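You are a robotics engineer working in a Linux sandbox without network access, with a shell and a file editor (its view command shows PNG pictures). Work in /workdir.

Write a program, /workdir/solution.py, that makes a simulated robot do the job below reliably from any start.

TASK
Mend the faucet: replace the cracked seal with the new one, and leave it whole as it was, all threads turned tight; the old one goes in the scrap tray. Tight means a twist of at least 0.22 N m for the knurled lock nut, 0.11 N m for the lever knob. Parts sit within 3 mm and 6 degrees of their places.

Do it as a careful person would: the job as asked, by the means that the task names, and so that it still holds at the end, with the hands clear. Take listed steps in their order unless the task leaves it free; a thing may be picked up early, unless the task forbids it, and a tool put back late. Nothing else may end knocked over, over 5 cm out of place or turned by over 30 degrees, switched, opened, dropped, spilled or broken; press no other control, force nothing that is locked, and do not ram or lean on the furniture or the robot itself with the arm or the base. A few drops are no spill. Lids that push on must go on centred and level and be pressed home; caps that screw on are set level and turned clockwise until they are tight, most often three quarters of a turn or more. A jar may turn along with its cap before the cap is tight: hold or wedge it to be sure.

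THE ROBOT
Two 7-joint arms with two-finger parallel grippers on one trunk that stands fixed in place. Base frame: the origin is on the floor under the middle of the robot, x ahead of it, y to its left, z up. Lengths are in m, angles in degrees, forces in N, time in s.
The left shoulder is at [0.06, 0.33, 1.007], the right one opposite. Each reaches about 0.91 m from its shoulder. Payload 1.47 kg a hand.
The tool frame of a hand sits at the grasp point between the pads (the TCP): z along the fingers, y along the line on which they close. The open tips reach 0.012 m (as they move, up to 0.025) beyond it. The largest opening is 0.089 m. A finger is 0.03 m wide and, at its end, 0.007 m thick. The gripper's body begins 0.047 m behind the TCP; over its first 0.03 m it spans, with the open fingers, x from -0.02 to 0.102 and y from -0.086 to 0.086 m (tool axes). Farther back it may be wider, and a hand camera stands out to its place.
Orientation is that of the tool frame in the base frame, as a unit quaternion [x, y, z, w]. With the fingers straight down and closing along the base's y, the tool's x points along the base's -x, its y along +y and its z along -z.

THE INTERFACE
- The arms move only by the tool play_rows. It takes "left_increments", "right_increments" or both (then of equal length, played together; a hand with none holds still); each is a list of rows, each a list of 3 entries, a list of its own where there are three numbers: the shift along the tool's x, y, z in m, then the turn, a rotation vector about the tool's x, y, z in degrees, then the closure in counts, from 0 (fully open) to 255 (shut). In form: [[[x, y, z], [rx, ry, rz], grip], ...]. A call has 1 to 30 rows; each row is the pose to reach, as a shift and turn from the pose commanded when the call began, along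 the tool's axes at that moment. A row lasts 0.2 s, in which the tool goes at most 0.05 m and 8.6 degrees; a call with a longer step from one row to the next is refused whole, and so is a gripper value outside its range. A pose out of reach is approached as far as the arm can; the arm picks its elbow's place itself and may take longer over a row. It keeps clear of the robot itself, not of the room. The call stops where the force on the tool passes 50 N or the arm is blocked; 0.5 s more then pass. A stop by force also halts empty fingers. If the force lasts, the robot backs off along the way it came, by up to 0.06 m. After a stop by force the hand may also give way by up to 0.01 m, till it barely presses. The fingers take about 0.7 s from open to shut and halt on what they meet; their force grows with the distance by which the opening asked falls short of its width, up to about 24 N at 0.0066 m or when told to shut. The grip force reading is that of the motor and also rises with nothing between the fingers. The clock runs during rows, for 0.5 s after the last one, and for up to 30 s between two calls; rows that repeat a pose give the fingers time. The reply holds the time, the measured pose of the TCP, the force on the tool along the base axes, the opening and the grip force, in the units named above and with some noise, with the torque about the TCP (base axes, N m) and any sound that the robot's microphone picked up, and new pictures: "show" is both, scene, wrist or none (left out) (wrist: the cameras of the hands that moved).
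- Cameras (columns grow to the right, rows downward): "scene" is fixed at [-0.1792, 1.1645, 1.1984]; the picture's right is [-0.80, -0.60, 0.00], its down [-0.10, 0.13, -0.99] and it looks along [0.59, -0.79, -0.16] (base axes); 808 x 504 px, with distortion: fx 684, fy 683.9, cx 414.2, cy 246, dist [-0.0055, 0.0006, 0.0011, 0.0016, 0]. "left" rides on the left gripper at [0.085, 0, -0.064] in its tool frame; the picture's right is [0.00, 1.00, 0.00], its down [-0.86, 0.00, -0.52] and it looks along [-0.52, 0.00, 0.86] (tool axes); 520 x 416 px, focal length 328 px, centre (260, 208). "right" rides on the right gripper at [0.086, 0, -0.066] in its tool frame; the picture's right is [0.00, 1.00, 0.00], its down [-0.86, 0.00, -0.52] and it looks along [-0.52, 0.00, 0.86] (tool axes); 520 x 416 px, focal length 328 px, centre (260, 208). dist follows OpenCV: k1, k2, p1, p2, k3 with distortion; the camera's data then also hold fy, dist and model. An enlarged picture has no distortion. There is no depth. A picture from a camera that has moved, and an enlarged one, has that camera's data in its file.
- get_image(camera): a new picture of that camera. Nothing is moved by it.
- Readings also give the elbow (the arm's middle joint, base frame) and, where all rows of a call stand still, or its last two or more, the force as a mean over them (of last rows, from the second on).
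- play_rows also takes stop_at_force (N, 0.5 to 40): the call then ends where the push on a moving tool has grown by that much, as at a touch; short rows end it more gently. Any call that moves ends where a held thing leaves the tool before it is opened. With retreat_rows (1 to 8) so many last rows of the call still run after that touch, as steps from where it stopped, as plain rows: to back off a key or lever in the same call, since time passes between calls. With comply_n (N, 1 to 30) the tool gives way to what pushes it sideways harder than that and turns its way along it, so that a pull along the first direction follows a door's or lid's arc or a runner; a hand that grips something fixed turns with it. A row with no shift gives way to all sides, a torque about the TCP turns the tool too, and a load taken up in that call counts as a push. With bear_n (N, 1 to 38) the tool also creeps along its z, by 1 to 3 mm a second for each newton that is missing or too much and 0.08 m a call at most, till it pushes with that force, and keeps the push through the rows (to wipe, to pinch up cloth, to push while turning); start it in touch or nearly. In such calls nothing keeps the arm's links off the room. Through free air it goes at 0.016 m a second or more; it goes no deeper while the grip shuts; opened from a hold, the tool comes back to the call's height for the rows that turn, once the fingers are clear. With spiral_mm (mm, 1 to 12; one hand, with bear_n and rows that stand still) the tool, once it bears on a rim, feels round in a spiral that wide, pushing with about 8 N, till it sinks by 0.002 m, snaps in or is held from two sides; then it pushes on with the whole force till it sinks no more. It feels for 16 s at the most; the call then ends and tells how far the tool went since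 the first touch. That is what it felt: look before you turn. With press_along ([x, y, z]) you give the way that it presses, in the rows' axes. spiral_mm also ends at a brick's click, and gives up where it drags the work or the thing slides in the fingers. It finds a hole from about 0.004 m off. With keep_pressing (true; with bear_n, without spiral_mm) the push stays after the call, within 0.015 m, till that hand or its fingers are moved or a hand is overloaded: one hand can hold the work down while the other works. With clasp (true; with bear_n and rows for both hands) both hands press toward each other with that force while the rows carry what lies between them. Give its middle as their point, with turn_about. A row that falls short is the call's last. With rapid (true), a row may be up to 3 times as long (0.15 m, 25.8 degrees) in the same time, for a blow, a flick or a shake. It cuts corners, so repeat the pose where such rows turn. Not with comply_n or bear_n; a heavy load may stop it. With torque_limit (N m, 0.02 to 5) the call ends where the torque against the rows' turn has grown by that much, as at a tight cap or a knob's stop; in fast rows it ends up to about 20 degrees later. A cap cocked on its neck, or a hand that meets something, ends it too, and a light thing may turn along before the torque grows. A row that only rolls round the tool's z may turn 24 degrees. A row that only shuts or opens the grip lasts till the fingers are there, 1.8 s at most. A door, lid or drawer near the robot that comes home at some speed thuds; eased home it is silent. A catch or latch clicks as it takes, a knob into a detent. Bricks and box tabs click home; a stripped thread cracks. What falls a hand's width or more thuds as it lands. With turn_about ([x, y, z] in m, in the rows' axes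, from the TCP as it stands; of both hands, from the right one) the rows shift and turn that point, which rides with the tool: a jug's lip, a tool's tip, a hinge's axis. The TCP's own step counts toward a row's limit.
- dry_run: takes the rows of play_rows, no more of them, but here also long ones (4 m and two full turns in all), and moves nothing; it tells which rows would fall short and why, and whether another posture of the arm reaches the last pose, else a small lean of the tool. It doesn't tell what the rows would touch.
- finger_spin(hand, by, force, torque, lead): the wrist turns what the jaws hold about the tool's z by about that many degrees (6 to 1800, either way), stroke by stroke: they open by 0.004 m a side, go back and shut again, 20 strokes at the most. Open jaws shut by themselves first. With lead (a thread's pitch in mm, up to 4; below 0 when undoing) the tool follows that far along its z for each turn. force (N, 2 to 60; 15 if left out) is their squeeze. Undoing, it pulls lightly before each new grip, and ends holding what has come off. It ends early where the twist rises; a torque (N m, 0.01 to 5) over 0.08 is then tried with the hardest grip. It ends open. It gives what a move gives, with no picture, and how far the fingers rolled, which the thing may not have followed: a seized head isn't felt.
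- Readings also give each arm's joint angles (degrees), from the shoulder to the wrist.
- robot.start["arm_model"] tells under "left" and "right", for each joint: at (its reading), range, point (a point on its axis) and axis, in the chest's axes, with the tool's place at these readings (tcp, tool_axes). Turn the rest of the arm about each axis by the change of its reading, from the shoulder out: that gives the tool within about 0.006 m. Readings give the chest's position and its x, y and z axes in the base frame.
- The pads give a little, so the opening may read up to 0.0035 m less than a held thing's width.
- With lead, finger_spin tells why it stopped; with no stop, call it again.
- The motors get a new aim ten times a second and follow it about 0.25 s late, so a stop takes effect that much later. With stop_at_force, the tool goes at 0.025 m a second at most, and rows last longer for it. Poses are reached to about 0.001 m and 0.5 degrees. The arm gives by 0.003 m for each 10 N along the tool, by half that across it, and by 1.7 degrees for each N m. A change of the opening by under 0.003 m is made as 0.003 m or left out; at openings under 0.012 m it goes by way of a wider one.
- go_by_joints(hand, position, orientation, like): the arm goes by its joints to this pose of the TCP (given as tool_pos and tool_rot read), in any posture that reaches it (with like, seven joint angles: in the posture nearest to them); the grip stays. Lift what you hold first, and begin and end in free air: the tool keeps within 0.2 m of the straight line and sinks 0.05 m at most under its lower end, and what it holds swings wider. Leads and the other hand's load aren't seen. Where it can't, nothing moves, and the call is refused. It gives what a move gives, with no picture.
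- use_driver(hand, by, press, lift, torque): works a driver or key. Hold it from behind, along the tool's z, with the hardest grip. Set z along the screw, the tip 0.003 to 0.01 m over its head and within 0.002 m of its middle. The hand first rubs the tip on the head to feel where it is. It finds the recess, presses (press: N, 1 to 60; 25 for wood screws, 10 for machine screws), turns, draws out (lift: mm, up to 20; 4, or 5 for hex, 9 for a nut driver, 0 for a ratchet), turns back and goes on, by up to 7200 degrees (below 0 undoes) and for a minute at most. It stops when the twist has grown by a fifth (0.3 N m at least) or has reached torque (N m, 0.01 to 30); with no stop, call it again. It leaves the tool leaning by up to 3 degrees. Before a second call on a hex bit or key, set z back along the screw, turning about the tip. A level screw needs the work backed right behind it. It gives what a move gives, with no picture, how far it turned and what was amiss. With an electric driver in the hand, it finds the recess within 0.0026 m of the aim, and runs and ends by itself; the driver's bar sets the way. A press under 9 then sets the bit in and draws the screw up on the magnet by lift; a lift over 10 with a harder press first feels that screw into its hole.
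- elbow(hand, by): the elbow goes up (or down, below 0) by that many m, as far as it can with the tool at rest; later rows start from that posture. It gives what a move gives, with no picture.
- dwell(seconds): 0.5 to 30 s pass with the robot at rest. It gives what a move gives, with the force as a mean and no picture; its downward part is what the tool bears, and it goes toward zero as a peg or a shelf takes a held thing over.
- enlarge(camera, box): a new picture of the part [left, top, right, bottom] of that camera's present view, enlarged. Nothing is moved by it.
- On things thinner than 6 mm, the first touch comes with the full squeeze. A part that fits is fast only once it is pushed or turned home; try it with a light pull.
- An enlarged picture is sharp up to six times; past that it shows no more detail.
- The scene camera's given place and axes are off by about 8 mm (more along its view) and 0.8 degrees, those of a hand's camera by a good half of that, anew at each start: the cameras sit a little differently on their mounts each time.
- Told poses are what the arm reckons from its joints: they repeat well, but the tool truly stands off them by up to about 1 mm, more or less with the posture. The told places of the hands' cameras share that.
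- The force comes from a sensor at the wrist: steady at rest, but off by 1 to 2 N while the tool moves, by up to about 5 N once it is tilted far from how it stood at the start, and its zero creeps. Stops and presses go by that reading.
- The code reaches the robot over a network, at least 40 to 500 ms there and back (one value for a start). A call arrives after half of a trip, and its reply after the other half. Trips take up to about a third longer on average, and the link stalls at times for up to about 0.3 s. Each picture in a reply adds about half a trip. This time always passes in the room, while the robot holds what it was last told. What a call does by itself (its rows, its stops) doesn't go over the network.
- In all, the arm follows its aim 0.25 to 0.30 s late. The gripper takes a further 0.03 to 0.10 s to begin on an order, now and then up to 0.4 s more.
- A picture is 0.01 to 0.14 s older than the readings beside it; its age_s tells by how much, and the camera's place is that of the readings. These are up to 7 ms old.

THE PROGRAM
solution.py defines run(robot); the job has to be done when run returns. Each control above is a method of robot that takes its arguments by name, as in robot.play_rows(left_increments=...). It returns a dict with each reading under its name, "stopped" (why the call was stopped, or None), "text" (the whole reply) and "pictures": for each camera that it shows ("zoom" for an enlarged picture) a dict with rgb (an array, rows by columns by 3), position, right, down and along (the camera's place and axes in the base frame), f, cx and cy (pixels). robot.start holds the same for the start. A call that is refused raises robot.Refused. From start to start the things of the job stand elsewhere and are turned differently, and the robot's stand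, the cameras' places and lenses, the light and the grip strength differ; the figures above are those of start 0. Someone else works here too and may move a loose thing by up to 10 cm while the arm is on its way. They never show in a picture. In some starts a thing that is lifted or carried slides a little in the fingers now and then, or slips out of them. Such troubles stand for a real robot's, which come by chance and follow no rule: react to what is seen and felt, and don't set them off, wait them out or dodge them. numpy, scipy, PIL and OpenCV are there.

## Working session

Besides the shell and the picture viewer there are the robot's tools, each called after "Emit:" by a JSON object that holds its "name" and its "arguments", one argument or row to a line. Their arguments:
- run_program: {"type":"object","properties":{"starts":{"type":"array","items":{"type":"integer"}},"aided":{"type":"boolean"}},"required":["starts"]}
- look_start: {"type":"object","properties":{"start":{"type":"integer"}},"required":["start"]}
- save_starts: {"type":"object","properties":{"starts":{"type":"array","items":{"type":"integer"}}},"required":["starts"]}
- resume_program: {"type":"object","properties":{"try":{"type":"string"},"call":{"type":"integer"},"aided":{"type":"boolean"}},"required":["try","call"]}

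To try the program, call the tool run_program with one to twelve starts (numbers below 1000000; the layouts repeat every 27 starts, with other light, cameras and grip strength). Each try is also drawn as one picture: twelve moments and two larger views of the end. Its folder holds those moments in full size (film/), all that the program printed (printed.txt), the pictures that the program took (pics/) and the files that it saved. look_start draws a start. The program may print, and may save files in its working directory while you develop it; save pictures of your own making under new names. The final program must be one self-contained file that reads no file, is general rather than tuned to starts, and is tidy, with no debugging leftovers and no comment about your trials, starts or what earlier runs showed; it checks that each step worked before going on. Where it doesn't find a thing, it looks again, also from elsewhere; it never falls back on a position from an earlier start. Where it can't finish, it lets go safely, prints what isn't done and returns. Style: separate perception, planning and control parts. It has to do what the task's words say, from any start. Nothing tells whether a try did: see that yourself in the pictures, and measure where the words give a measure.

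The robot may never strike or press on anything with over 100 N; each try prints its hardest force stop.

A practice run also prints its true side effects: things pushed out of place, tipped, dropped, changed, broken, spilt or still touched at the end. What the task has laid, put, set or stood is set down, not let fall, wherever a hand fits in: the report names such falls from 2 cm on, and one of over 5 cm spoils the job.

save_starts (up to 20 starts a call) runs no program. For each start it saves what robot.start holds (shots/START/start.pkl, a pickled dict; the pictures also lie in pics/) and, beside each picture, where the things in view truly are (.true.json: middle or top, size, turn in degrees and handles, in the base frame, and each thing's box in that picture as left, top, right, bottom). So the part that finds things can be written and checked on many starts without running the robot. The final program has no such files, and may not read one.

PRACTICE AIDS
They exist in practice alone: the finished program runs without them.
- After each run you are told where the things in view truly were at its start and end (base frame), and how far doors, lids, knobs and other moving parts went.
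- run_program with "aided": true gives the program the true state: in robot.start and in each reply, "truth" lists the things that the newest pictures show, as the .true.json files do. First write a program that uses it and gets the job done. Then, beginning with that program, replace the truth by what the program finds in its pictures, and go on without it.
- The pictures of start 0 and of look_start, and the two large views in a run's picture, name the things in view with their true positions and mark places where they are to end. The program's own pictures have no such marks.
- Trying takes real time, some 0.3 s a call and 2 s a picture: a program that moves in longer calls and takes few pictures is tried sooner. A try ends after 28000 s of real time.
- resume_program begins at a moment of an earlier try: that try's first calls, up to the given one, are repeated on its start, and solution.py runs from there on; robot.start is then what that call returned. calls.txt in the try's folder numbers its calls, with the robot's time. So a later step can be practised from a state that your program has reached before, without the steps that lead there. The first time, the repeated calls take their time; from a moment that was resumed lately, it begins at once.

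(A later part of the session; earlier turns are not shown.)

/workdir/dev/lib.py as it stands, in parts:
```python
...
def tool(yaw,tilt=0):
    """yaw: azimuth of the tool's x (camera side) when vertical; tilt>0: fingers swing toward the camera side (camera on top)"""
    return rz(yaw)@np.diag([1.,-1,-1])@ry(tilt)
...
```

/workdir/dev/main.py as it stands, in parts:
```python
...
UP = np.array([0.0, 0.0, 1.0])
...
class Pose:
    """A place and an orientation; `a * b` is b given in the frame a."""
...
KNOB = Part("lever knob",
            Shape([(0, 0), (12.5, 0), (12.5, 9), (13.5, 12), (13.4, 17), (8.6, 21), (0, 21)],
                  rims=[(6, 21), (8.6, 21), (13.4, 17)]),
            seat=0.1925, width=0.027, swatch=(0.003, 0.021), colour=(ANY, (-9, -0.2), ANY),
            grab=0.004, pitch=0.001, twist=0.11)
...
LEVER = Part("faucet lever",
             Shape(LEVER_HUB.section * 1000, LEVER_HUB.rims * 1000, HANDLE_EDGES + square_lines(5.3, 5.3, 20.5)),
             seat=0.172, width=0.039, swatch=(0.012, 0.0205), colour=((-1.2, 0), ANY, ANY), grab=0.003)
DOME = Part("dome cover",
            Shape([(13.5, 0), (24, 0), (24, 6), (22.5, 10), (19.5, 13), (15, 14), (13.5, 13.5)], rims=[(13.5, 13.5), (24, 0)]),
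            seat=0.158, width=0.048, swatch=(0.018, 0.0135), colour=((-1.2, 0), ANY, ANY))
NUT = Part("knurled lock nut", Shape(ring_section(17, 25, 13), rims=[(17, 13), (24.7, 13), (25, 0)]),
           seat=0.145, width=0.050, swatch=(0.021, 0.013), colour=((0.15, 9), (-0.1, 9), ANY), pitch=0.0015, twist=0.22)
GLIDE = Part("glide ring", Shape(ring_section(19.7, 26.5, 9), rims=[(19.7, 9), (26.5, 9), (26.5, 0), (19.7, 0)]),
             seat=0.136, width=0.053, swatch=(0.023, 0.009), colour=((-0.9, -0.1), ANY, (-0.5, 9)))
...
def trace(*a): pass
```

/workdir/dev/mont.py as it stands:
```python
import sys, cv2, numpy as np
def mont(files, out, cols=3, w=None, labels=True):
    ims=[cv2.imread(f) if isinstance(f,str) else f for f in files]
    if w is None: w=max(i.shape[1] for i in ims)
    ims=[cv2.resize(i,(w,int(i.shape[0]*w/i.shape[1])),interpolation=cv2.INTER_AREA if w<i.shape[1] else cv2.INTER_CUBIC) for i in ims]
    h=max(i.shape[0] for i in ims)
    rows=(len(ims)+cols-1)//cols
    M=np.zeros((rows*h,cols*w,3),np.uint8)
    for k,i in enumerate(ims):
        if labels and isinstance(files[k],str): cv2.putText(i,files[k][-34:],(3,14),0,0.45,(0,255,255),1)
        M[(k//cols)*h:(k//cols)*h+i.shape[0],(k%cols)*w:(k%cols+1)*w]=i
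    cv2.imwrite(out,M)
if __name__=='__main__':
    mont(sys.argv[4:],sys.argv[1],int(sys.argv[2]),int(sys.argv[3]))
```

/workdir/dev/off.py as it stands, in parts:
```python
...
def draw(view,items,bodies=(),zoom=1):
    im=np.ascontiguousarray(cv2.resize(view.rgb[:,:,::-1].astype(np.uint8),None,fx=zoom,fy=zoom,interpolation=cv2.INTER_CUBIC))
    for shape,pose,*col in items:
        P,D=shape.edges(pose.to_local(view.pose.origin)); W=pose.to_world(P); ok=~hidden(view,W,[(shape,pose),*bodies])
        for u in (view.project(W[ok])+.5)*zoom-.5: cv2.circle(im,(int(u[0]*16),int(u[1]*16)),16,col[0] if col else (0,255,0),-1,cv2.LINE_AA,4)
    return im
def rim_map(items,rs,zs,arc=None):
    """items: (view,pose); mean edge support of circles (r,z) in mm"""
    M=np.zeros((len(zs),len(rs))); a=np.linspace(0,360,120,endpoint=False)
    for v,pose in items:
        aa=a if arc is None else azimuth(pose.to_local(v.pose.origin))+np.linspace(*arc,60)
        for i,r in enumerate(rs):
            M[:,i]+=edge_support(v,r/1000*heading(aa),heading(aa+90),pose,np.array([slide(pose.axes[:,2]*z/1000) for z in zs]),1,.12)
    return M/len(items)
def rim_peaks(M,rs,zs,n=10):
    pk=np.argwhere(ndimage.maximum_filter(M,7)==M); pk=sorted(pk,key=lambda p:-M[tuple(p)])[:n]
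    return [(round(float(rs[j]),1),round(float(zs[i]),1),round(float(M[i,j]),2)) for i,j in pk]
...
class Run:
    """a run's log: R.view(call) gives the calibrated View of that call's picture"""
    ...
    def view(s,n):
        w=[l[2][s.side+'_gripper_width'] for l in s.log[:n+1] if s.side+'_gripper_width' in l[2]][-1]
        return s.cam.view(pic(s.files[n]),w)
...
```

View /workdir/dev/m.png

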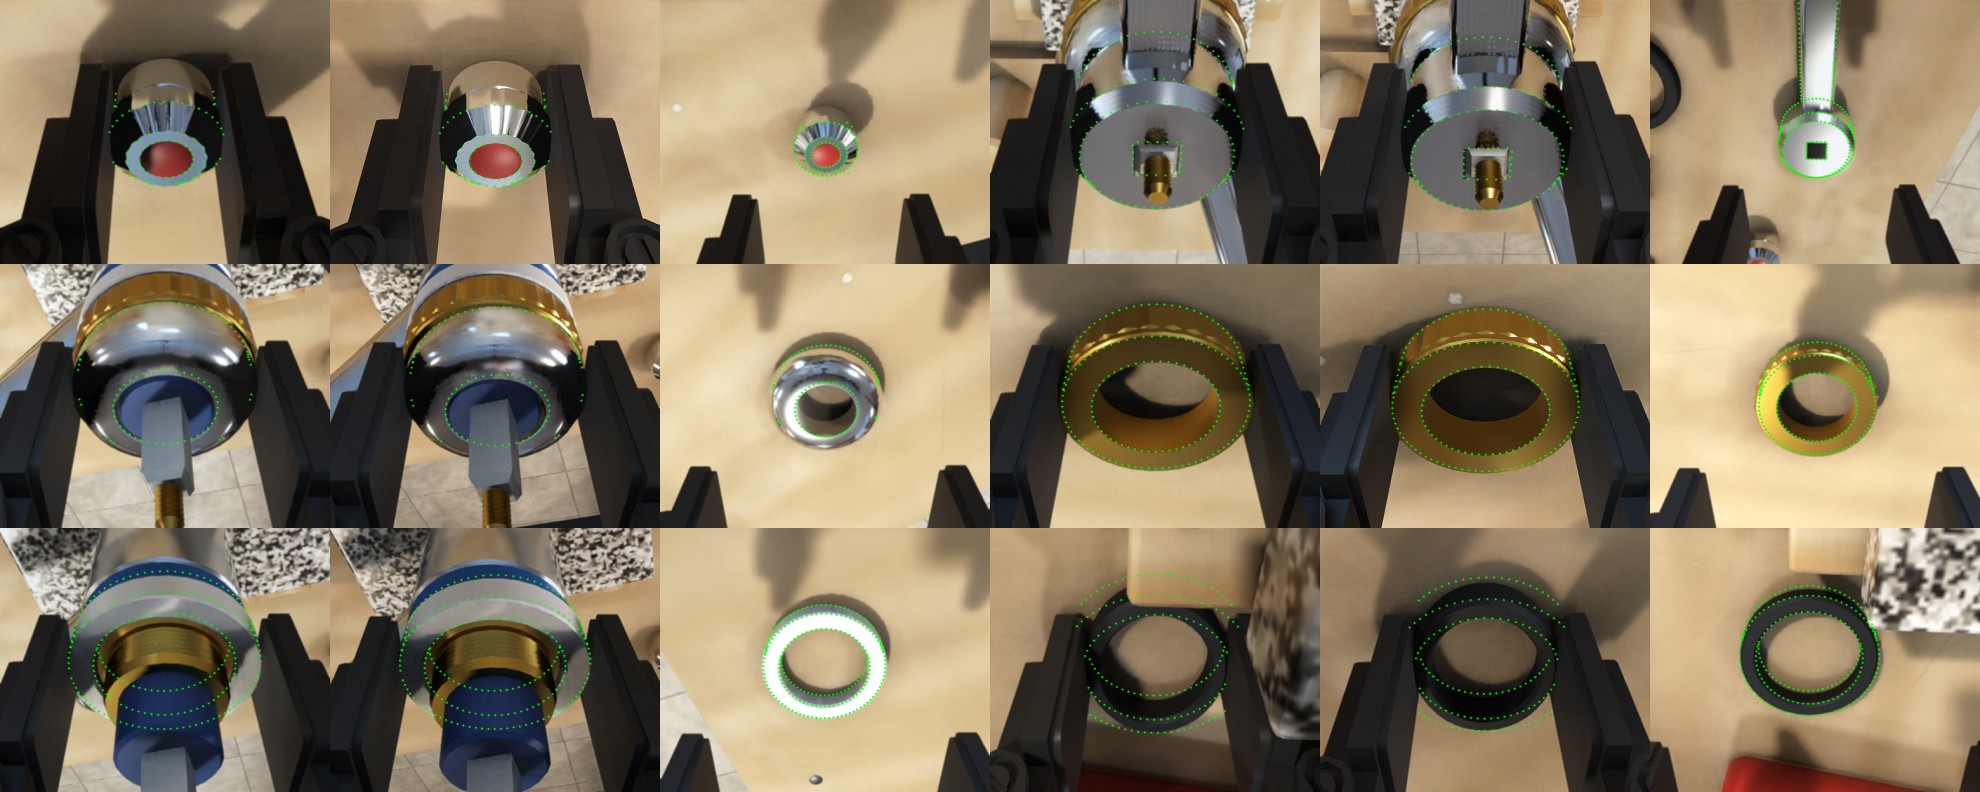

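```bash
cd /workdir/runs; sed -n '/put the cracked/,/put back the spout/p' 039_start3/trace.txt | cut -c1-185 | grep -v "table touch" | head -70; echo; sed -n '/put back the glide/,$p' 039_start3/trace.txt | grep -E "lowered|spin|twist|spout|on post|park|STOP|SOUND" | cut -c1-130; grep -E "STOP|SOUND" 039_start1/trace.txt | cut -c1-150
```

```text
[362 629s] ===== put the cracked seal in the scrap tray
[367 638s] at [ 0.7266 -0.0227  0.9974] [-12.5  31.    0.1] [ 29.3  36.8   0.7  71.9 -13.9  42.3  25.2]
      TRUE swivel spout [0.535 0.217 0.801] yaw 35.0 tilt 2
      TRUE blue top seal [0.605 0.265 0.807] yaw 14.0 tilt 2
[368 638s] tray (111.96504974365234, 112.94264221191406) <[ 0.7667 -0.0345  0.7401] yaw 72.1 lean 0.0> 0.6992
[372 645s] at [0.6346 0.0878 0.9939] [33.  29.9 -0.3] [ 43.8  19.5 -15.2  95.  -26.4  54.6  76.3]
[375 648s] post [0.4189 0.0772 0.    ] 0.6002
[378 654s] at old seal [ 0.3655  0.2989 -0.3252] [ 57.7  39.6 -22.9 105.4 -77.1  48.8 136. ]
[379 656s] grip cracked seal 0.0513 [-2.4  0.9 -0.3]
[381 661s] side [0.6326 0.0862 0.9096] stopped in row 6 (le
[382 664s] shoulder [0.6334 0.0866 0.9044] stopped in row 9 (le
[385 669s] grip cracked seal 0.0516 [-4.2  1.   0.2]
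[389 678s] old seal up 0.0255
[394 687s] at [ 0.7577 -0.0324  0.8918] [-12.4  25.1  -0.1] [ 25.4  54.5   6.7  56.4 -16.8  45.9  25. ]
      TRUE cracked seal [ 0.76  -0.034  0.879] yaw -87.0 tilt 2
[395 687s] tray (111.25153350830078, 107.13079833984375) <[ 0.7668 -0.0348  0.7401] yaw 72.2 lean 0.0> 0.6186
[398 694s] in tray [ 0.3021  0.2984 10.401 ] 0.0255
      TRUE cracked seal [ 0.759 -0.034  0.748] yaw -85.0 tilt 0
[402 698s] lying cracked seal <[ 0.7581 -0.0258  0.7431] yaw 72.1 lean 0.0> 0.379 True [ 0.4964 -0.9014 -0.2094]
[402 698s] ===== fit the new seal
[407 707s] at [0.635  0.0873 0.9945] [33.1 30.   0.1] [ 39.2  19.5  -9.6  94.3 -28.9  55.9  77.8]
[411 712s] post [0.0782 0.0194 0.    ] 0.5615
[419 727s] at [ 0.6781 -0.1466  0.8267] [-37.7  16.    0. ] [34.3 66.7  8.6 41.6 -9.1 56.1  3. ]
[420 727s] lying new seal <[ 0.6775 -0.148   0.7401] yaw 0.0 lean 0.0> 0.6437 True [-0.3621 -0.1167 -1.1496]
[426 736s] grip new seal 0.0389 [-0.4  0.  -0.3]
      TRUE new seal [ 0.677 -0.149  0.745] yaw 163.0 tilt 0
[427 736s] held new seal [-0.0108  0.0005  0.0298] change [-0.8371  0.0806 -3.6727] [3.5 4.5 0. ] 0.2103 world <[ 0.6765 -0.1481  0.7362] yaw 0.2 lean 5.7>
[431 742s] at [ 0.5564 -0.0928  0.8431] [-70.2  15.6   0.2] [ 19.7  36.   22.4  95.4  -7.4  37.6 -28.3]
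      TRUE new seal [ 0.556 -0.092  0.82 ] yaw 130.0 tilt 0
[432 742s] park new seal <[ 0.556  -0.0908  0.7401] yaw -32.5 lean 0.0> 0.05946
[434 747s] down [ 0.1508  0.0241 -1.0053]
      TRUE new seal [ 0.556 -0.092  0.744] yaw 131.0 tilt 0
[438 751s] lying new seal <[ 0.5565 -0.0905  0.7401] yaw -32.5 lean 0.0> 0.6882 True [-0.3736 -0.1048 -1.2243]
[442 758s] at [ 0.5571 -0.0907  0.8237] [-40.5  -0.    0.1] [32.9 44.6 10.6 76.9 -8.7 59.3  4.4]
[443 758s] lying new seal <[ 0.5564 -0.0902  0.7401] yaw -32.5 lean 0.0> 0.6256 True [-0.3671 -0.099  -1.2103]
[449 768s] grip new seal 0.0391 [ 0.4 -1.1  1.1]
      TRUE new seal [ 0.556 -0.091  0.745] yaw 131.0 tilt 0
[450 768s] held new seal [-0.0029  0.0001  0.027 ] change [-2.9944  0.3101 -1.7941] [-0.6 -4.2  0. ] 0.343 world <[ 0.5539 -0.0884  0.7379] yaw -32.4 lean 4.3>
      TRUE new seal [ 0.556 -0.091  0.795] yaw 132.0 tilt 0
[452 770s] held new seal [-0.0017  0.0002  0.0261] change [-1.8432  0.0969 -0.9731] [-0.7 -5.1 -0. ] 0.315 world <[ 0.5544 -0.0891  0.7888] yaw -32.3 lean 5.1>
[458 782s] at [0.6437 0.0929 0.9835] [32.9 -0.   0.3] [24.1 33.1 -3.  68.6  1.5 78.6 54.2]
      TRUE new seal [0.643 0.092 0.963] yaw -155.0 tilt 0
[459 782s] held new seal [-0.001   0.0001  0.0253] change [-1.1085  0.0973 -0.1357] [-0.8 -5.6 -0. ] 0.315 world <[0.6428 0.0924 0.9582] yaw 41.0 lean 5.6>
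[460 787s] new seal at thread [0.644  0.093  0.9142] 0.0516 
[461 788s] side [0.646  0.0944 0.9144] stopped in row 6 (le
[462 791s] shoulder [0.646  0.0943 0.9074] stopped in row 10 (l
[465 798s] grip new seal 0.0513 [-1.6  0.6 -0.2]
      TRUE new seal [0.642 0.092 0.894] yaw -151.0 tilt 2
[468 802s] held new seal [-0.0194 -0.0002  0.0188] change [-1.731   0.1653 -3.445 ] [-0.  -1.9 -0. ] 0.6788 world <[0.6426 0.0926 0.8868] yaw 33.2 lean 2.2>
[470 810s] new seal down [0. 0. 0.] [0.8062 0.9567 1.0748]
[478 824s] at [0.6441 0.0931 0.9942] [-22.3   0.2   0.2] [26.6 32.9 -7.  67.5  3.8 79.7 -2.1]
      TRUE new seal [0.643 0.092 0.812] yaw -150.0 tilt 0
[479 824s] on post new seal [-1.38    0.5443 -2.1842] 0.6467 [-0.3757 -0.1062 -1.1129]
[479 824s] ===== put back the spout and its top seal

      TRUE swivel spout [0.566 0.123 0.866] yaw -22.0 tilt 1
[537 923s] lowered glide ring [0. 0. 0.] 6.835 [ 0.2  0.2 -0.1]
[540 927s] lowered glide ring [0.8 0.  0. ] 7.035 [ 0.2 -0.4 -0.2]
[544 932s] lowered glide ring [-0.8  0.   0. ] 0.7353 [-0.1  0.3  0.5]
      TRUE swivel spout [0.565 0.123 0.866] yaw -22.0 tilt 1
[550 939s] on post glide ring [ 0.2073 -0.579   2.1625] 0.5772 [-0.3552 -0.0854  0.2814]
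[574 981s] lowered knurled lock nut [0. 0. 0.] 9.032 [ 0.3  0.1 -0.3]
[575 1000s] spin 360 7.5 [0.6435 0.0926 0.9169] -113.9 
[579 1030s] spin 360 6 [0.6438 0.0924 0.915 ] -112.4 
[583 1060s] spin 360 4.5 [0.6438 0.0931 0.9137] -111.6 
[587 1089s] spin 360 3 [0.6434 0.0926 0.912 ] -111.2 
[591 1119s] spin 360 1.5 [0.6432 0.0923 0.9107] -110.6 
      STOP[595] the twist at the wrist rose to the torque asked for
[595 1157s] spin 308 0.2167 [0.6436 0.0925 0.9084] -53.5 the twist at the wrist rose to the torque asked for
[602 1170s] twist 0.26 20.73
[604 1172s] twist 0.05 20.04
[606 1173s] twist 0.17 17.25
[608 1175s] twist 0.14 16.68
[610 1178s] twist 0.08 15.98
[612 1180s] twist -0.1 15.06
[614 1182s] twist 0.03 12.74
[616 1184s] twist -0.06 10.1
[618 1186s] twist -0.15 7.796
[620 1188s] twist 0.51 6.188
      TRUE swivel spout [0.567 0.124 0.868] yaw -23.0 tilt 0
[625 1195s] on post knurled lock nut [ 1.38   -0.687   3.1876] 0.5813 [0.5691 0.4456 0.0438]
[628 1199s] spout yaw 156.9 0.6831
[628 1199s] spout error 1.84
[654 1239s] lowered dome cover [0. 0. 0.] 11.89 [ 1.3  0.1 -1.4]
[657 1243s] lowered dome cover [0.8 0.  0. ] 11.89 [ 0.  -0.4 -0.5]
[660 1248s] lowered dome cover [-0.8  0.   0. ] 4.294 [ 0.  -0.2 -0.1]
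[664 1253s] lowered dome cover [0.  0.8 0. ] 4.994 [-2.7 -1.2  0.2]
[668 1258s] lowered dome cover [-0.  -0.8  0. ] 5.294 [-0.4 -1.3 -0.6]
[672 1263s] lowered dome cover [1.6 0.  0. ] 7.094 [-3.1 -0.8 -1.1]
[680 1272s] lowered dome cover [-1.6  0.   0. ] 9.094 [ 1.  -1.4 -1.2]
[686 1280s] lowered dome cover [0.  1.6 0. ] 13.49 [ 0.8 -1.9  0.8]
[690 1286s] lowered dome cover [-0.  -1.6  0. ] 3.394 [-0.1 -0.3 -0.8]
[697 1295s] lowered dome cover [1.1314 1.1314 0.    ] 1.594 [-4.  -1.9 -0.1]
[703 1302s] on post dome cover [ 1.0831  0.2058 -1.2447] 0.5318 [-0.3707 -0.0899 -0.244 ]
[738 1359s] lowered faucet lever [0. 0. 0.] 0.2008 [ 0.3 -0.6 -0.3]
[745 1367s] on post faucet lever [-0.3753  0.6272 -0.6053] 0.5646 [-0.4388 -0.0981  0.0655]
[771 1406s] park lever knob <[ 0.54   -0.0108  0.7401] yaw 76.2 lean 0.0> 0.09895
[794 1435s] park lever knob <[ 0.54   -0.0108  0.7401] yaw 76.0 lean 0.0> 0.09895
[818 1466s] park lever knob <[ 0.54   -0.0108  0.7401] yaw 76.0 lean 0.0> 0.09895
[840 1494s] park lever knob <[ 0.54   -0.0108  0.7401] yaw 76.0 lean 0.0> 0.09895
[864 1524s] park lever knob <[ 0.54   -0.0108  0.7401] yaw 76.2 lean 0.0> 0.09895
[899 1575s] park lever knob <[ 0.54   -0.0108  0.7401] yaw 76.7 lean 0.0> 0.09895
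[925 1612s] lowered lever knob [0. 0. 0.] 6.606 [ 0.3 -0.6  0. ]
[926 1632s] spin 360 4.8 [0.6439 0.0929 0.967 ] -111.5 
[930 1660s] spin 360 3.8 [0.6437 0.0924 0.9653] -111.4 
[934 1689s] spin 360 2.8 [0.6437 0.0927 0.9644] -112 
[938 1718s] spin 360 1.8 [0.6432 0.0925 0.9633] -111.7 
[942 1747s] spin 360 0.8 [0.6434 0.0925 0.9621] -111.9 
      STOP[946] the twist at the wrist rose to the torque asked for
[946 1784s] spin 309 0 [0.6434 0.0929 0.961 ] -56 the twist at the wrist rose to the torque asked for
[953 1796s] twist 0.08 20.73
[955 1798s] twist 0.24 20.04
[960 1804s] on post lever knob [-0.6683  0.24   -0.6191] 0.4875 [ 0.5403 -0.9016 -0.6794]
      STOP[415] stopped in row 8 (left hand): the held thing left the tool; the commanded pose is now the measured one
      STOP[492] stopped in row 2 (left hand): the held thing left the tool; the commanded pose is now the measured one
```

```bash
cd /workdir/runs; for d in 039_start3 039_start6; do sed -n '/put back the knurled/,$p' $d/trace.txt | grep -E "TRUE (knurled|lever knob)|twist " | cut -c1-100 | tail -32 | awk '{printf "%s | ", $0} END{print ""}' | sed 's/  */ /g'; done; sed -n '/put back the lever knob/,$p' 039_start3/trace.txt | grep -E "held|lying|grip|touch" | cut -c1-190 | head -24; sed -n '/put the cracked/,/put back the spout/p' 039_start1/trace.txt | cut -c1-170 | grep -v -E "table touch|\] at |lying new" | head -48; cd ../dev; python3 - <<'E'
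from off import *
R=Run('039_start3')
print(R.log[595][2]['text'][:1500])
E
```

```text
 TRUE lever knob [0.644 0.092 0.965] yaw -75.0 tilt 0 | TRUE lever knob [ 0.54 -0.011 0.826] yaw -149.0 tilt 0 | TRUE lever knob [ 0.54 -0.012 0.75 ] yaw -149.0 tilt 0 | TRUE lever knob [ 0.541 -0.012 0.751] yaw -149.0 tilt 0 | TRUE lever knob [ 0.54 -0.011 0.8 ] yaw -149.0 tilt 0 | TRUE lever knob [ 0.54 -0.012 0.825] yaw -149.0 tilt 0 | TRUE lever knob [ 0.54 -0.012 0.75 ] yaw -149.0 tilt 0 | TRUE lever knob [ 0.541 -0.011 0.751] yaw -149.0 tilt 0 | TRUE lever knob [ 0.541 -0.012 0.801] yaw -149.0 tilt 0 | TRUE lever knob [ 0.54 -0.012 0.826] yaw -149.0 tilt 0 | TRUE lever knob [ 0.54 -0.012 0.75 ] yaw -149.0 tilt 0 | TRUE lever knob [ 0.541 -0.012 0.751] yaw -149.0 tilt 1 | TRUE lever knob [ 0.54 -0.011 0.8 ] yaw -149.0 tilt 1 | TRUE lever knob [ 0.539 -0.011 0.825] yaw -149.0 tilt 1 | TRUE lever knob [ 0.541 -0.012 0.75 ] yaw -149.0 tilt 0 | TRUE lever knob [ 0.541 -0.012 0.751] yaw -149.0 tilt 0 | TRUE lever knob [ 0.541 -0.011 0.801] yaw -149.0 tilt 0 | TRUE lever knob [ 0.54 -0.012 0.825] yaw -149.0 tilt 0 | TRUE lever knob [ 0.54 -0.012 0.75 ] yaw -149.0 tilt 0 | TRUE lever knob [ 0.541 -0.011 0.751] yaw -149.0 tilt 0 | TRUE lever knob [ 0.541 -0.011 0.801] yaw -149.0 tilt 1 | TRUE lever knob [0.644 0.092 0.965] yaw -75.0 tilt 1 | TRUE lever knob [ 0.54 -0.012 0.826] yaw -149.0 tilt 0 | TRUE lever knob [ 0.54 -0.011 0.75 ] yaw -148.0 tilt 0 | TRUE lever knob [ 0.54 -0.011 0.751] yaw -148.0 tilt 0 | TRUE lever knob [ 0.54 -0.011 0.8 ] yaw -148.0 tilt 0 | TRUE lever knob [0.644 0.093 0.965] yaw -75.0 tilt 0 | STOP[946] the twist at the wrist rose to the torque asked for | [946 1784s] spin 309 0 [0.6434 0.0929 0.961 ] -56 the twist at the wrist rose to the torque asked fo | [953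 1796s] twist 0.08 20.73 | [955 1798s] twist 0.24 20.04 | TRUE lever knob [0.643 0.092 0.943] yaw -74.0 tilt 0 | 
 TRUE knurled lock nut [0.679 0.408 0.747] yaw 23.0 tilt 0 | TRUE knurled lock nut [0.68 0.408 0.796] yaw 23.0 tilt 0 | TRUE knurled lock nut [0.67 0.16 0.961] yaw 60.0 tilt 0 | STOP[693] the twist at the wrist rose to the torque asked for | [693 1537s] spin 308 0.2167 [0.6698 0.1601 0.9094] -54.5 the twist at the wrist rose to the torque a | [700 1552s] twist 0.06 27.41 | [702 1555s] twist 0.23 25.07 | [704 1558s] twist 0.43 24.49 | TRUE knurled lock nut [0.67 0.16 0.891] yaw 62.0 tilt 0 | TRUE lever knob [0.519 0.152 0.751] yaw 174.0 tilt 0 | TRUE lever knob [0.519 0.152 0.801] yaw 174.0 tilt 0 | TRUE lever knob [0.671 0.16 0.965] yaw -120.0 tilt 0 | STOP[820] the twist at the wrist rose to the torque asked for | [820 1914s] spin 308 0 [0.67 0.1602 0.9617] -53.4 the twist at the wrist rose to the torque asked | [828 1930s] twist 0.12 27.41 | [830 1932s] twist 0.09 26.49 | [832 1935s] twist 0.12 26.02 | [834 1938s] twist 0.25 25.07 | TRUE lever knob [0.67 0.16 0.943] yaw -121.0 tilt 0 | 
[750 1374s] lying lever knob <[ 0.5408 -0.0108  0.7401] yaw 75.9 lean 0.0> 0.5097 True [ 0.6656 -0.994  -0.8477]
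[753 1380s] table touch -0.09422
[755 1383s] grip lever knob 0.0267 [ 0.4 -0.4  0. ]
[756 1383s] held lever knob [-0.0008 -0.0001  0.0292] change [ 0.4503  0.805  -0.0213] [ 0.4 -0.2  0. ] 0.4991 world <[ 0.54   -0.0104  0.74  ] yaw 75.9 lean 0.5>
[758 1384s] held lever knob [-0.0006 -0.0002  0.0289] change [0.3864 0.5263 0.3263] [ 0.6 -0.2  0. ] 0.4689 world <[ 0.5403 -0.0106  0.7902] yaw 75.9 lean 0.7>
[764 1395s] held lever knob [-0.0022 -0.0001  0.0301] change [ 0.984   2.084  -0.8809] [ 1.3 -0.5  0. ] 0.5589 world <[0.6419 0.0919 0.9536] yaw 149.9 lean 1.3>
[777 1415s] lying lever knob <[ 0.541  -0.0103  0.7401] yaw 76.3 lean 0.0> 0.5197 True [ 0.6556 -1.0022 -0.8488]
[782 1420s] lying lever knob <[ 0.5407 -0.0104  0.7401] yaw 76.3 lean 0.0> 0.5091 True [ 0.665  -1.0006 -0.8505]
[785 1427s] table touch -0.1942
[787 1430s] grip lever knob 0.0267 [ 0.4  0.  -0.1]
[788 1430s] held lever knob [-0.0012 -0.0001  0.0289] change [ 0.5184  1.1378 -0.3534] [ 1.  -0.4  0. ] 0.5118 world <[ 0.5397 -0.0097  0.7395] yaw 76.3 lean 1.0>
[791 1432s] held lever knob [ 0.002  -0.0001  0.0268] change [-0.5746 -1.8385  1.7209] [-1.2  0.5 -0. ] 0.4906 world <[ 0.5419 -0.0109  0.7915] yaw 76.3 lean 1.3>
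[801 1446s] lying lever knob <[ 0.5407 -0.0103  0.7401] yaw 75.8 lean 0.0> 0.511 True [ 0.6585 -0.9961 -0.8436]
[806 1451s] lying lever knob <[ 0.5408 -0.0106  0.7401] yaw 75.8 lean 0.0> 0.5137 True [ 0.6632 -0.9919 -0.839 ]
[809 1458s] table touch -0.09422
[812 1462s] grip lever knob 0.0267 [ 0.5 -0.2  0. ]
[813 1462s] held lever knob [-0.002  -0.      0.0295] change [ 0.7476  1.8986 -0.9595] [ 1.6 -0.6  0. ] 0.496 world <[ 0.5394 -0.0091  0.739 ] yaw 75.8 lean 1.7>
[815 1463s] held lever knob [ 0.003  -0.0001  0.0263] change [-0.9755 -2.7455  2.2292] [-1.6  0.6 -0. ] 0.473 world <[ 0.543  -0.0126  0.7927] yaw 76.0 lean 1.8>
[823 1473s] lying lever knob <[ 0.5408 -0.0107  0.7401] yaw 75.8 lean 0.0> 0.5135 True [ 0.6623 -0.9843 -0.8481]
[829 1480s] lying lever knob <[ 0.5406 -0.0105  0.7401] yaw 75.8 lean 0.0> 0.5132 True [ 0.6607 -0.9796 -0.8344]
[832 1487s] table touch 0.1058
[834 1490s] grip lever knob 0.0267 [ 0.  -0.5 -0.2]
[835 1490s] held lever knob [-0.0008 -0.      0.0291] change [ 0.344   0.8056 -0.324 ] [ 0.8 -0.3 -0. ] 0.5052 world <[ 0.5398 -0.0101  0.7398] yaw 75.8 lean 0.8>
[837 1491s] held lever knob [ 0.0021 -0.0001  0.0272] change [-0.5982 -1.8824  1.5026] [-1.1  0.4  0. ] 0.4896 world <[ 0.5419 -0.0113  0.7918] yaw 75.8 lean 1.1>
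[390 669s] ===== put the cracked seal in the scrap tray
      TRUE swivel spout [0.737 0.389 0.802] yaw -71.0 tilt 1
      TRUE blue top seal [0.765 0.31  0.807] yaw -91.0 tilt 1
[396 679s] tray (111.83330535888672, 112.86073303222656) <[ 0.6456 -0.1255  0.7403] yaw 0.2 lean 0.0> 0.6577
[403 691s] post [-0.0678  0.3328  0.    ] 0.576
[407 698s] grip cracked seal 0.0512 [-1.7  1.6  0.2]
[409 704s] side [0.6596 0.1511 0.9103] stopped in row 6 (le
[410 707s] shoulder [0.6598 0.1513 0.9048] stopped in row 8 (le
[413 712s] grip cracked seal 0.0512 [-3.9  1.4  0.2]
      STOP[415] stopped in row 8 (left hand): the held thing left the tool; the commanded pose is now the measured one
[418 720s] old seal up 0.0257
      TRUE cracked seal [ 0.64  -0.121  0.879] yaw -167.0 tilt 8
[423 728s] tray (112.47699737548828, 111.57110595703125) <[ 0.6458 -0.1258  0.7403] yaw 0.2 lean 0.0> 0.5764
[427 736s] in tray [ 0.0649 -0.2765  8.0539] 0.0257
      TRUE cracked seal [ 0.637 -0.121  0.748] yaw -167.0 tilt 0
[432 741s] lying cracked seal <[ 0.6403 -0.1171  0.7433] yaw 0.2 lean 0.0> 0.3412 True [ 0.2883 -0.5676 -0.0063]
[432 741s] ===== fit the new seal
[442 757s] post [-0.0969  0.3902  0.    ] 0.5531
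[456 780s] grip new seal 0.0387 [ 0.1 -0.6  0.9]
[457 780s] held new seal [-0.0017  0.0001  0.0309] change [-1.3627  0.6988 -4.9484] [-1.1 -1.9  0. ] 0.22 world <[ 0.6256 -0.0045  0.7349] yaw 0.0 lean 2.2>
      TRUE new seal [ 0.627 -0.005  0.795] yaw 82.0 tilt 0
[459 782s] held new seal [-0.0005 -0.0006  0.0309] change [ 0.0231  0.6852 -4.8981] [ 1.   1.6 -0. ] 0.2127 world <[ 0.6269 -0.0047  0.7845] yaw 0.0 lean 2.3>
      TRUE new seal [0.669 0.159 0.964] yaw 152.0 tilt 1
[466 793s] held new seal [-0.004  -0.0006  0.0259] change [-3.0526  2.4668  0.1087] [-0.4 -0.6  0. ] 0.1886 world <[0.6666 0.157  0.9589] yaw 70.4 lean 1.1>
      TRUE new seal [ 0.502 -0.072  0.82 ] yaw 70.0 tilt 0
[473 806s] park new seal <[ 0.5022 -0.0727  0.7403] yaw -11.6 lean 0.0> 0.08
[476 812s] down [ 0.5999  0.3699 -1.8416]
      TRUE new seal [ 0.502 -0.072  0.744] yaw 70.0 tilt 0
      STOP[492] stopped in row 2 (left hand): the held thing left the tool; the commanded pose is now the measured one
[492 832s] grip new seal 0.0387 [0.7 0.1 0.8]
      TRUE new seal [ 0.502 -0.071  0.744] yaw 70.0 tilt 0
[493 832s] held new seal [-0.0006 -0.0006  0.0312] change [ 0.0334  0.5892 -5.0152] [ 0.2  0.3 -0. ] 0.1867 world <[ 0.5029 -0.0719  0.7353] yaw -11.2 lean 0.3>
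      TRUE new seal [ 0.502 -0.072  0.794] yaw 70.0 tilt 0
[496 835s] held new seal [ 0.0025 -0.0004  0.0226] change [ 2.657  -1.0608  3.542 ] [ 3.   4.9 -0.1] 0.1935 world <[ 0.5056 -0.0744  0.7939] yaw -11.1 lean 5.9>
      TRUE new seal [ 0.501 -0.072  0.819] yaw 70.0 tilt 0
[499 838s] park new seal <[ 0.5022 -0.0727  0.7403] yaw -10.9 lean 0.0> 0.08
[501 842s] down [-0.1622  0.1022 -1.1392]
      TRUE new seal [ 0.501 -0.072  0.744] yaw 70.0 tilt 0
[516 861s] grip new seal 0.0375 [0.2 0.2 0.4]
      TRUE new seal [ 0.501 -0.072  0.745] yaw 70.0 tilt 0
[517 861s] held new seal [-0.001  -0.0006  0.0307] change [-0.6525  1.0295 -5.4084] [-0.1 -0.1  0. ] 0.1917 world <[ 0.5012 -0.0719  0.7348] yaw -10.6 lean 0.1>
      TRUE new seal [ 0.502 -0.072  0.794] yaw 70.0 tilt 0
[519 863s] held new seal [ 0.0022 -0.0007  0.0226] change [ 2.2034 -0.543   2.7071] [ 3.   4.9 -0.1] 0.1899 world <[ 0.504  -0.0732  0.7926] yaw -10.5 lean 5.8>
      TRUE new seal [ 0.502 -0.072  0.82 ] yaw 70.0 tilt 0
[522 866s] park new seal <[ 0.5022 -0.0727  0.7403] yaw -10.9 lean 0.0> 0.08
[524 871s] down [ 0.1657 -0.2539 -0.937 ]
      TRUE new seal [ 0.502 -0.072  0.744] yaw 70.0 tilt 0
[539 890s] grip new seal 0.0391 [ 0.1  0.6 -0.4]
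t: 1156.6
left_tool_pos: [0.6436, 0.0925, 0.9084]
left_tool_rot: [0.759, -0.651, -0.001, 0.001]
left_force: [0.3, -0.2, -0.2]
left_mean force: [0.38, -0.3, -0.28]
left_torque: [0.06, 0.02, 0.0]
left_gripper_width: 0.0748
left_finger_force: 0.0
left_joint angles: [10.7, 35.5, 16.0, 78.3, -9.8, 67.7, -53.5]
left_elbow: [0.265, 0.276, 1.216]
right_tool_pos: [0.4195, -0.5801, 1.1267]
right_tool_rot: [0.954, -0.299, -0.002, 0.0]
right_force: [-0.3, 0.9, -0.3]
right_mean force: [-0.35, 0.77, -0.37]
right_torque: [-0.15, -0.04, 0.02]
right_gripper_width: 0.0887
right_finger_force: 0.0
right_joint angles: [-31.0, -6.6, -3.5, 97.9, -0.5, 88.9, 0.4]
right_elbow: [0.074, -0.3422, 1.304]
chest position: [-0.0, 0.0001, 1.0069]
chest axes: [[1.0, 0.0, 0.0], [0.0, 1.0, 0.0], [0.0, 0.0, 1.0]]
fingers rolled: 308.0
strokes: 4
stopped: the twist at the wrist rose to the torque asked for
```

```bash
cd /workdir/runs; sed -n '/put back the knurled/,/put back the dome/p' 039_start3/trace.txt | grep -E "TRUE knurled|grip" | cut -c1-100; cd ../dev; python3 - <<'E'
from off import *
R=Run('039_start3')
for n in range(596,623):
    k,a,r=R.log[n]; print(n,k,r['left_torque'],r['left_force'],r['left_gripper_width'],r['left_finger_force'],r['left_joint angles'][6])
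E
grep -n -i -E "twist|tq|torque" ../runs/035_start6/printed.txt | head -5; sed -n 1,14p ../runs/035_start6/printed.txt | cut -c1-200
```

```text
[563 960s] grip knurled lock nut 0.0505 [ 0.5 -0.3 -0.2]
      TRUE knurled lock nut [0.653 0.388 0.747] yaw 65.0 tilt 0
      TRUE knurled lock nut [0.652 0.389 0.796] yaw 65.0 tilt 0
      TRUE knurled lock nut [0.643 0.092 0.961] yaw 98.0 tilt 0
[600 1168s] grip knurled lock nut 0.0519 [-1.1  0.3  0.5]
      TRUE knurled lock nut [0.643 0.092 0.891] yaw 97.0 tilt 0
596 play_rows [0.06, 0.04, 0.0] [0.4, -0.2, -0.3] 0.0629 0.1 -53.5
597 play_rows [0.05, 0.02, 0.0] [0.2, -0.2, -0.3] 0.0629 0.0 58.4
598 play_rows [0.02, 0.02, 0.0] [0.3, 0.1, -0.2] 0.0629 0.1 44.7
599 dwell [0.02, 0.03, 0.0] [0.3, 0.0, -0.3] 0.0629 0.2 44.7
600 play_rows [0.18, 0.04, 0.14] [-1.1, 0.3, 0.5] 0.0519 28.3 44.7
601 play_rows [0.01, 0.01, 0.3] [0.9, -0.5, -0.2] 0.0519 27.8 42.8
602 dwell [0.04, 0.05, 0.26] [0.7, 0.2, 0.4] 0.0519 27.7 42.5
603 play_rows [-0.09, 0.03, 0.17] [0.3, 0.0, 0.1] 0.0519 27.4 42.2
604 dwell [0.28, 0.15, 0.05] [1.0, -0.7, 0.0] 0.0519 27.7 41.8
605 play_rows [0.04, 0.01, 0.22] [0.8, -0.5, -0.4] 0.0516 27.2 39.6
606 dwell [0.12, 0.04, 0.17] [0.4, -0.1, 0.3] 0.0516 27.3 39.3
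607 play_rows [-0.1, -0.1, 0.06] [0.9, -0.5, -0.4] 0.0516 27.8 39.0
608 dwell [0.07, -0.01, 0.14] [-0.7, 0.2, 0.2] 0.0516 27.1 38.7
609 play_rows [0.08, 0.01, 0.09] [4.0, -2.1, -0.3] 0.0516 26.9 38.2
610 dwell [0.12, 0.02, 0.08] [2.8, -1.6, -0.3] 0.0516 27.5 38.1
611 play_rows [0.07, 0.01, 0.12] [1.4, -2.4, -0.6] 0.0516 26.3 37.2
612 dwell [0.02, -0.06, -0.1] [2.8, -2.9, -0.1] 0.0516 26.8 37.0
613 play_rows [0.04, -0.02, 0.09] [1.2, -2.9, -0.2] 0.0513 26.0 35.0
614 dwell [0.22, 0.09, 0.03] [0.6, -3.1, 0.1] 0.0513 25.5 34.8
615 play_rows [0.07, 0.0, 0.0] [1.5, -3.5, -0.3] 0.0508 24.3 32.4
616 dwell [-0.03, -0.02, -0.06] [1.8, -3.4, -0.2] 0.0508 25.1 32.3
617 play_rows [0.31, 0.17, 0.18] [1.1, -3.6, -0.4] 0.0505 23.6 30.2
618 dwell [-0.17, -0.03, -0.15] [2.3, -3.8, -0.3] 0.0505 23.5 30.1
619 play_rows [0.12, -0.03, 0.6] [1.8, -4.4, 0.0] 0.0505 24.3 28.7
620 dwell [-0.12, 0.02, 0.51] [0.6, -3.8, 0.0] 0.0505 24.3 28.5
621 play_rows [0.11, 0.01, 0.0] [0.2, -0.6, -0.3] 0.0621 0.1 27.9
622 play_rows [0.11, -0.01, 0.0] [0.0, -0.5, -0.3] 0.0621 0.0 27.8
   TRUE knurled lock nut [0.67, 0.16, 0.891] yaw 0.0 tilt 0 [0.885, 0.898]
   TRUE swivel spout [0.65, 0.241, 0.868] yaw -77.0 tilt 0 [0.817, 0.919]
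nut [(1.2, 0.53, 0.37), (2.3, 0.47, 0.44), (3.5, 0.62, 0.47), (5.2, 0.68, 0.56)]
   TRUE knurled lock nut [0.67, 0.16, 0.891] yaw 0.0 tilt 0 [0.885, 0.898]
on tube t 981.8 p [0.6436 0.2674 0.885 ] zax [ 0.082 -0.366 -0.927] F [-5.   0.5  1.5] T [-0.04 -0.12  0.15] w 0.02 ff 28.2 stop None
swivel t 983.4 p [0.6434 0.2673 0.885 ] zax [ 0.086 -0.364 -0.927] F [3.3 2.1 0.3] T [ 0.08  0.21 -0.68] w 0.02 ff 28.5 stop None
   TRUE swivel spout [0.65, 0.241, 0.868] yaw -77.0 tilt 0 [0.817, 0.919]
swivel t 986.0 p [0.6433 0.2672 0.885 ] zax [ 0.083 -0.364 -0.927] F [1.2 1.6 0.6] T [-0.14  0.2  -0.43] w 0.0204 ff 27.5 stop stopped in row 5 (left hand): the force on the tool changed by as much as
   TRUE swivel spout [0.65, 0.241, 0.868] yaw -77.0 tilt 0 [0.817, 0.919]
swivel t 988.6 p [0.6433 0.2671 0.885 ] zax [ 0.078 -0.365 -0.928] F [1.9 1.4 0.7] T [-0.19  0.12 -0.31] w 0.02 ff 27.9 stop stopped in row 5 (left hand): the force on the tool changed by as much as w
   TRUE swivel spout [0.65, 0.241, 0.868] yaw -77.0 tilt 0 [0.817, 0.919]
   TRUE swivel spout [0.65, 0.241, 0.868] yaw -77.0 tilt 0 [0.817, 0.919]
   TRUE knurled lock nut [0.67, 0.16, 0.891] yaw 0.0 tilt 0 [0.885, 0.898]
pick t 1009.0 p [0.5015 0.1792 0.7641] zax [-0.002 -0.002 -1.   ] F [-0.1  0.6  0. ] T [-0.13 -0.04 -0.02] w 0.0484 ff 28.0 stop None
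```

```bash
cd /workdir/dev; cat > t1.py <<'E'
from off import *
runs=[Run('039_start6'),Run('039_start3'),Run('039_start1')]
ims=[]
for part in (KNOB,LEVER,DOME,NUT,GLIDE):
    V=[];W=[]
    for R in runs:
        txt=open(R.dir+'/trace.txt').read().split('\n')
        for i,l in enumerate(txt):
            m=re.match(rf'\[(\d+) \d+s\] (grip|on post) {part.name}',l)
            if m:
                n=int(m[1])+(m[2]=='grip')
                if m[2]!='grip' or any(x.startswith(f'[{n} ') and 'held' in x for x in txt[i:i+9]):
                    v=R.view(n)
                    if v.tool.origin[2]>.8: (V if m[2]=='grip' else W).append((v,Pose(R.foot+UP*part.seat)))
    rs=np.arange(4,29,.1); zs=np.arange(-2,24,.2)
    print(part.name,len(V),len(W))
    for X in (V,W):
        if X: print('  ',rim_peaks(rim_map(X,rs,zs),rs,zs,6))
    if part is DOME: ims+=[draw(v,[(part.shape,p)],zoom=1) for v,p in (V[1],W[0],W[1])]
R=runs[0]; v=R.view(718); ims.append(draw(v,[(DOME.shape,Pose([.517,.2484,.7402]))],zoom=2)[200:616,260:780]); ims.append(v.rgb[:,:,::-1].astype(np.uint8));ims.append(R.view(728).rgb[:,:,::-1].astype(np.uint8))
mont(ims,'m.png',3,600)
E
python3 t1.py
```

```text
lever knob 0 5
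   [(5.8, 21.8, 0.46), (16.9, -0.0, 0.39), (12.0, -0.6, 0.32), (11.8, 1.0, 0.31), (13.3, 17.6, 0.29), (10.2, 4.6, 0.26)]
faucet lever 3 2
   [(17.0, 20.6, 0.5), (19.9, 17.0, 0.26), (20.5, 18.0, 0.23), (18.8, 19.2, 0.2), (4.0, 14.8, 0.19), (7.2, 10.8, 0.17)]
   [(16.9, 20.6, 0.5), (19.9, 16.8, 0.48), (5.0, 21.2, 0.26), (4.0, 23.2, 0.25), (22.7, 12.0, 0.2), (20.1, 6.4, 0.18)]
dome cover 3 2
   [(12.6, 14.2, 0.46), (11.5, 14.4, 0.36), (17.4, 15.8, 0.36), (25.4, 7.8, 0.32), (20.1, 13.8, 0.31), (15.5, 17.2, 0.31)]
   [(13.0, 13.6, 0.57), (25.3, 6.8, 0.48), (24.0, 8.8, 0.47), (23.5, 9.6, 0.47), (11.5, 14.2, 0.47), (25.9, 5.4, 0.44)]
knurled lock nut 0 3
   [(15.6, 12.6, 0.5), (16.7, 15.2, 0.5), (17.0, 13.4, 0.49), (25.4, 13.2, 0.42), (12.6, 12.8, 0.37), (15.6, 19.6, 0.31)]
glide ring 3 2
   [(15.4, 21.4, 0.42), (12.4, 21.4, 0.37), (19.1, 8.8, 0.28), (16.4, 10.0, 0.27), (10.9, 1.8, 0.27), (17.4, 9.4, 0.26)]
   [(20.3, 10.8, 0.51), (15.5, 21.4, 0.47), (19.4, 8.8, 0.43), (19.0, 7.4, 0.43), (26.6, 10.4, 0.4), (17.6, 9.8, 0.39)]
```

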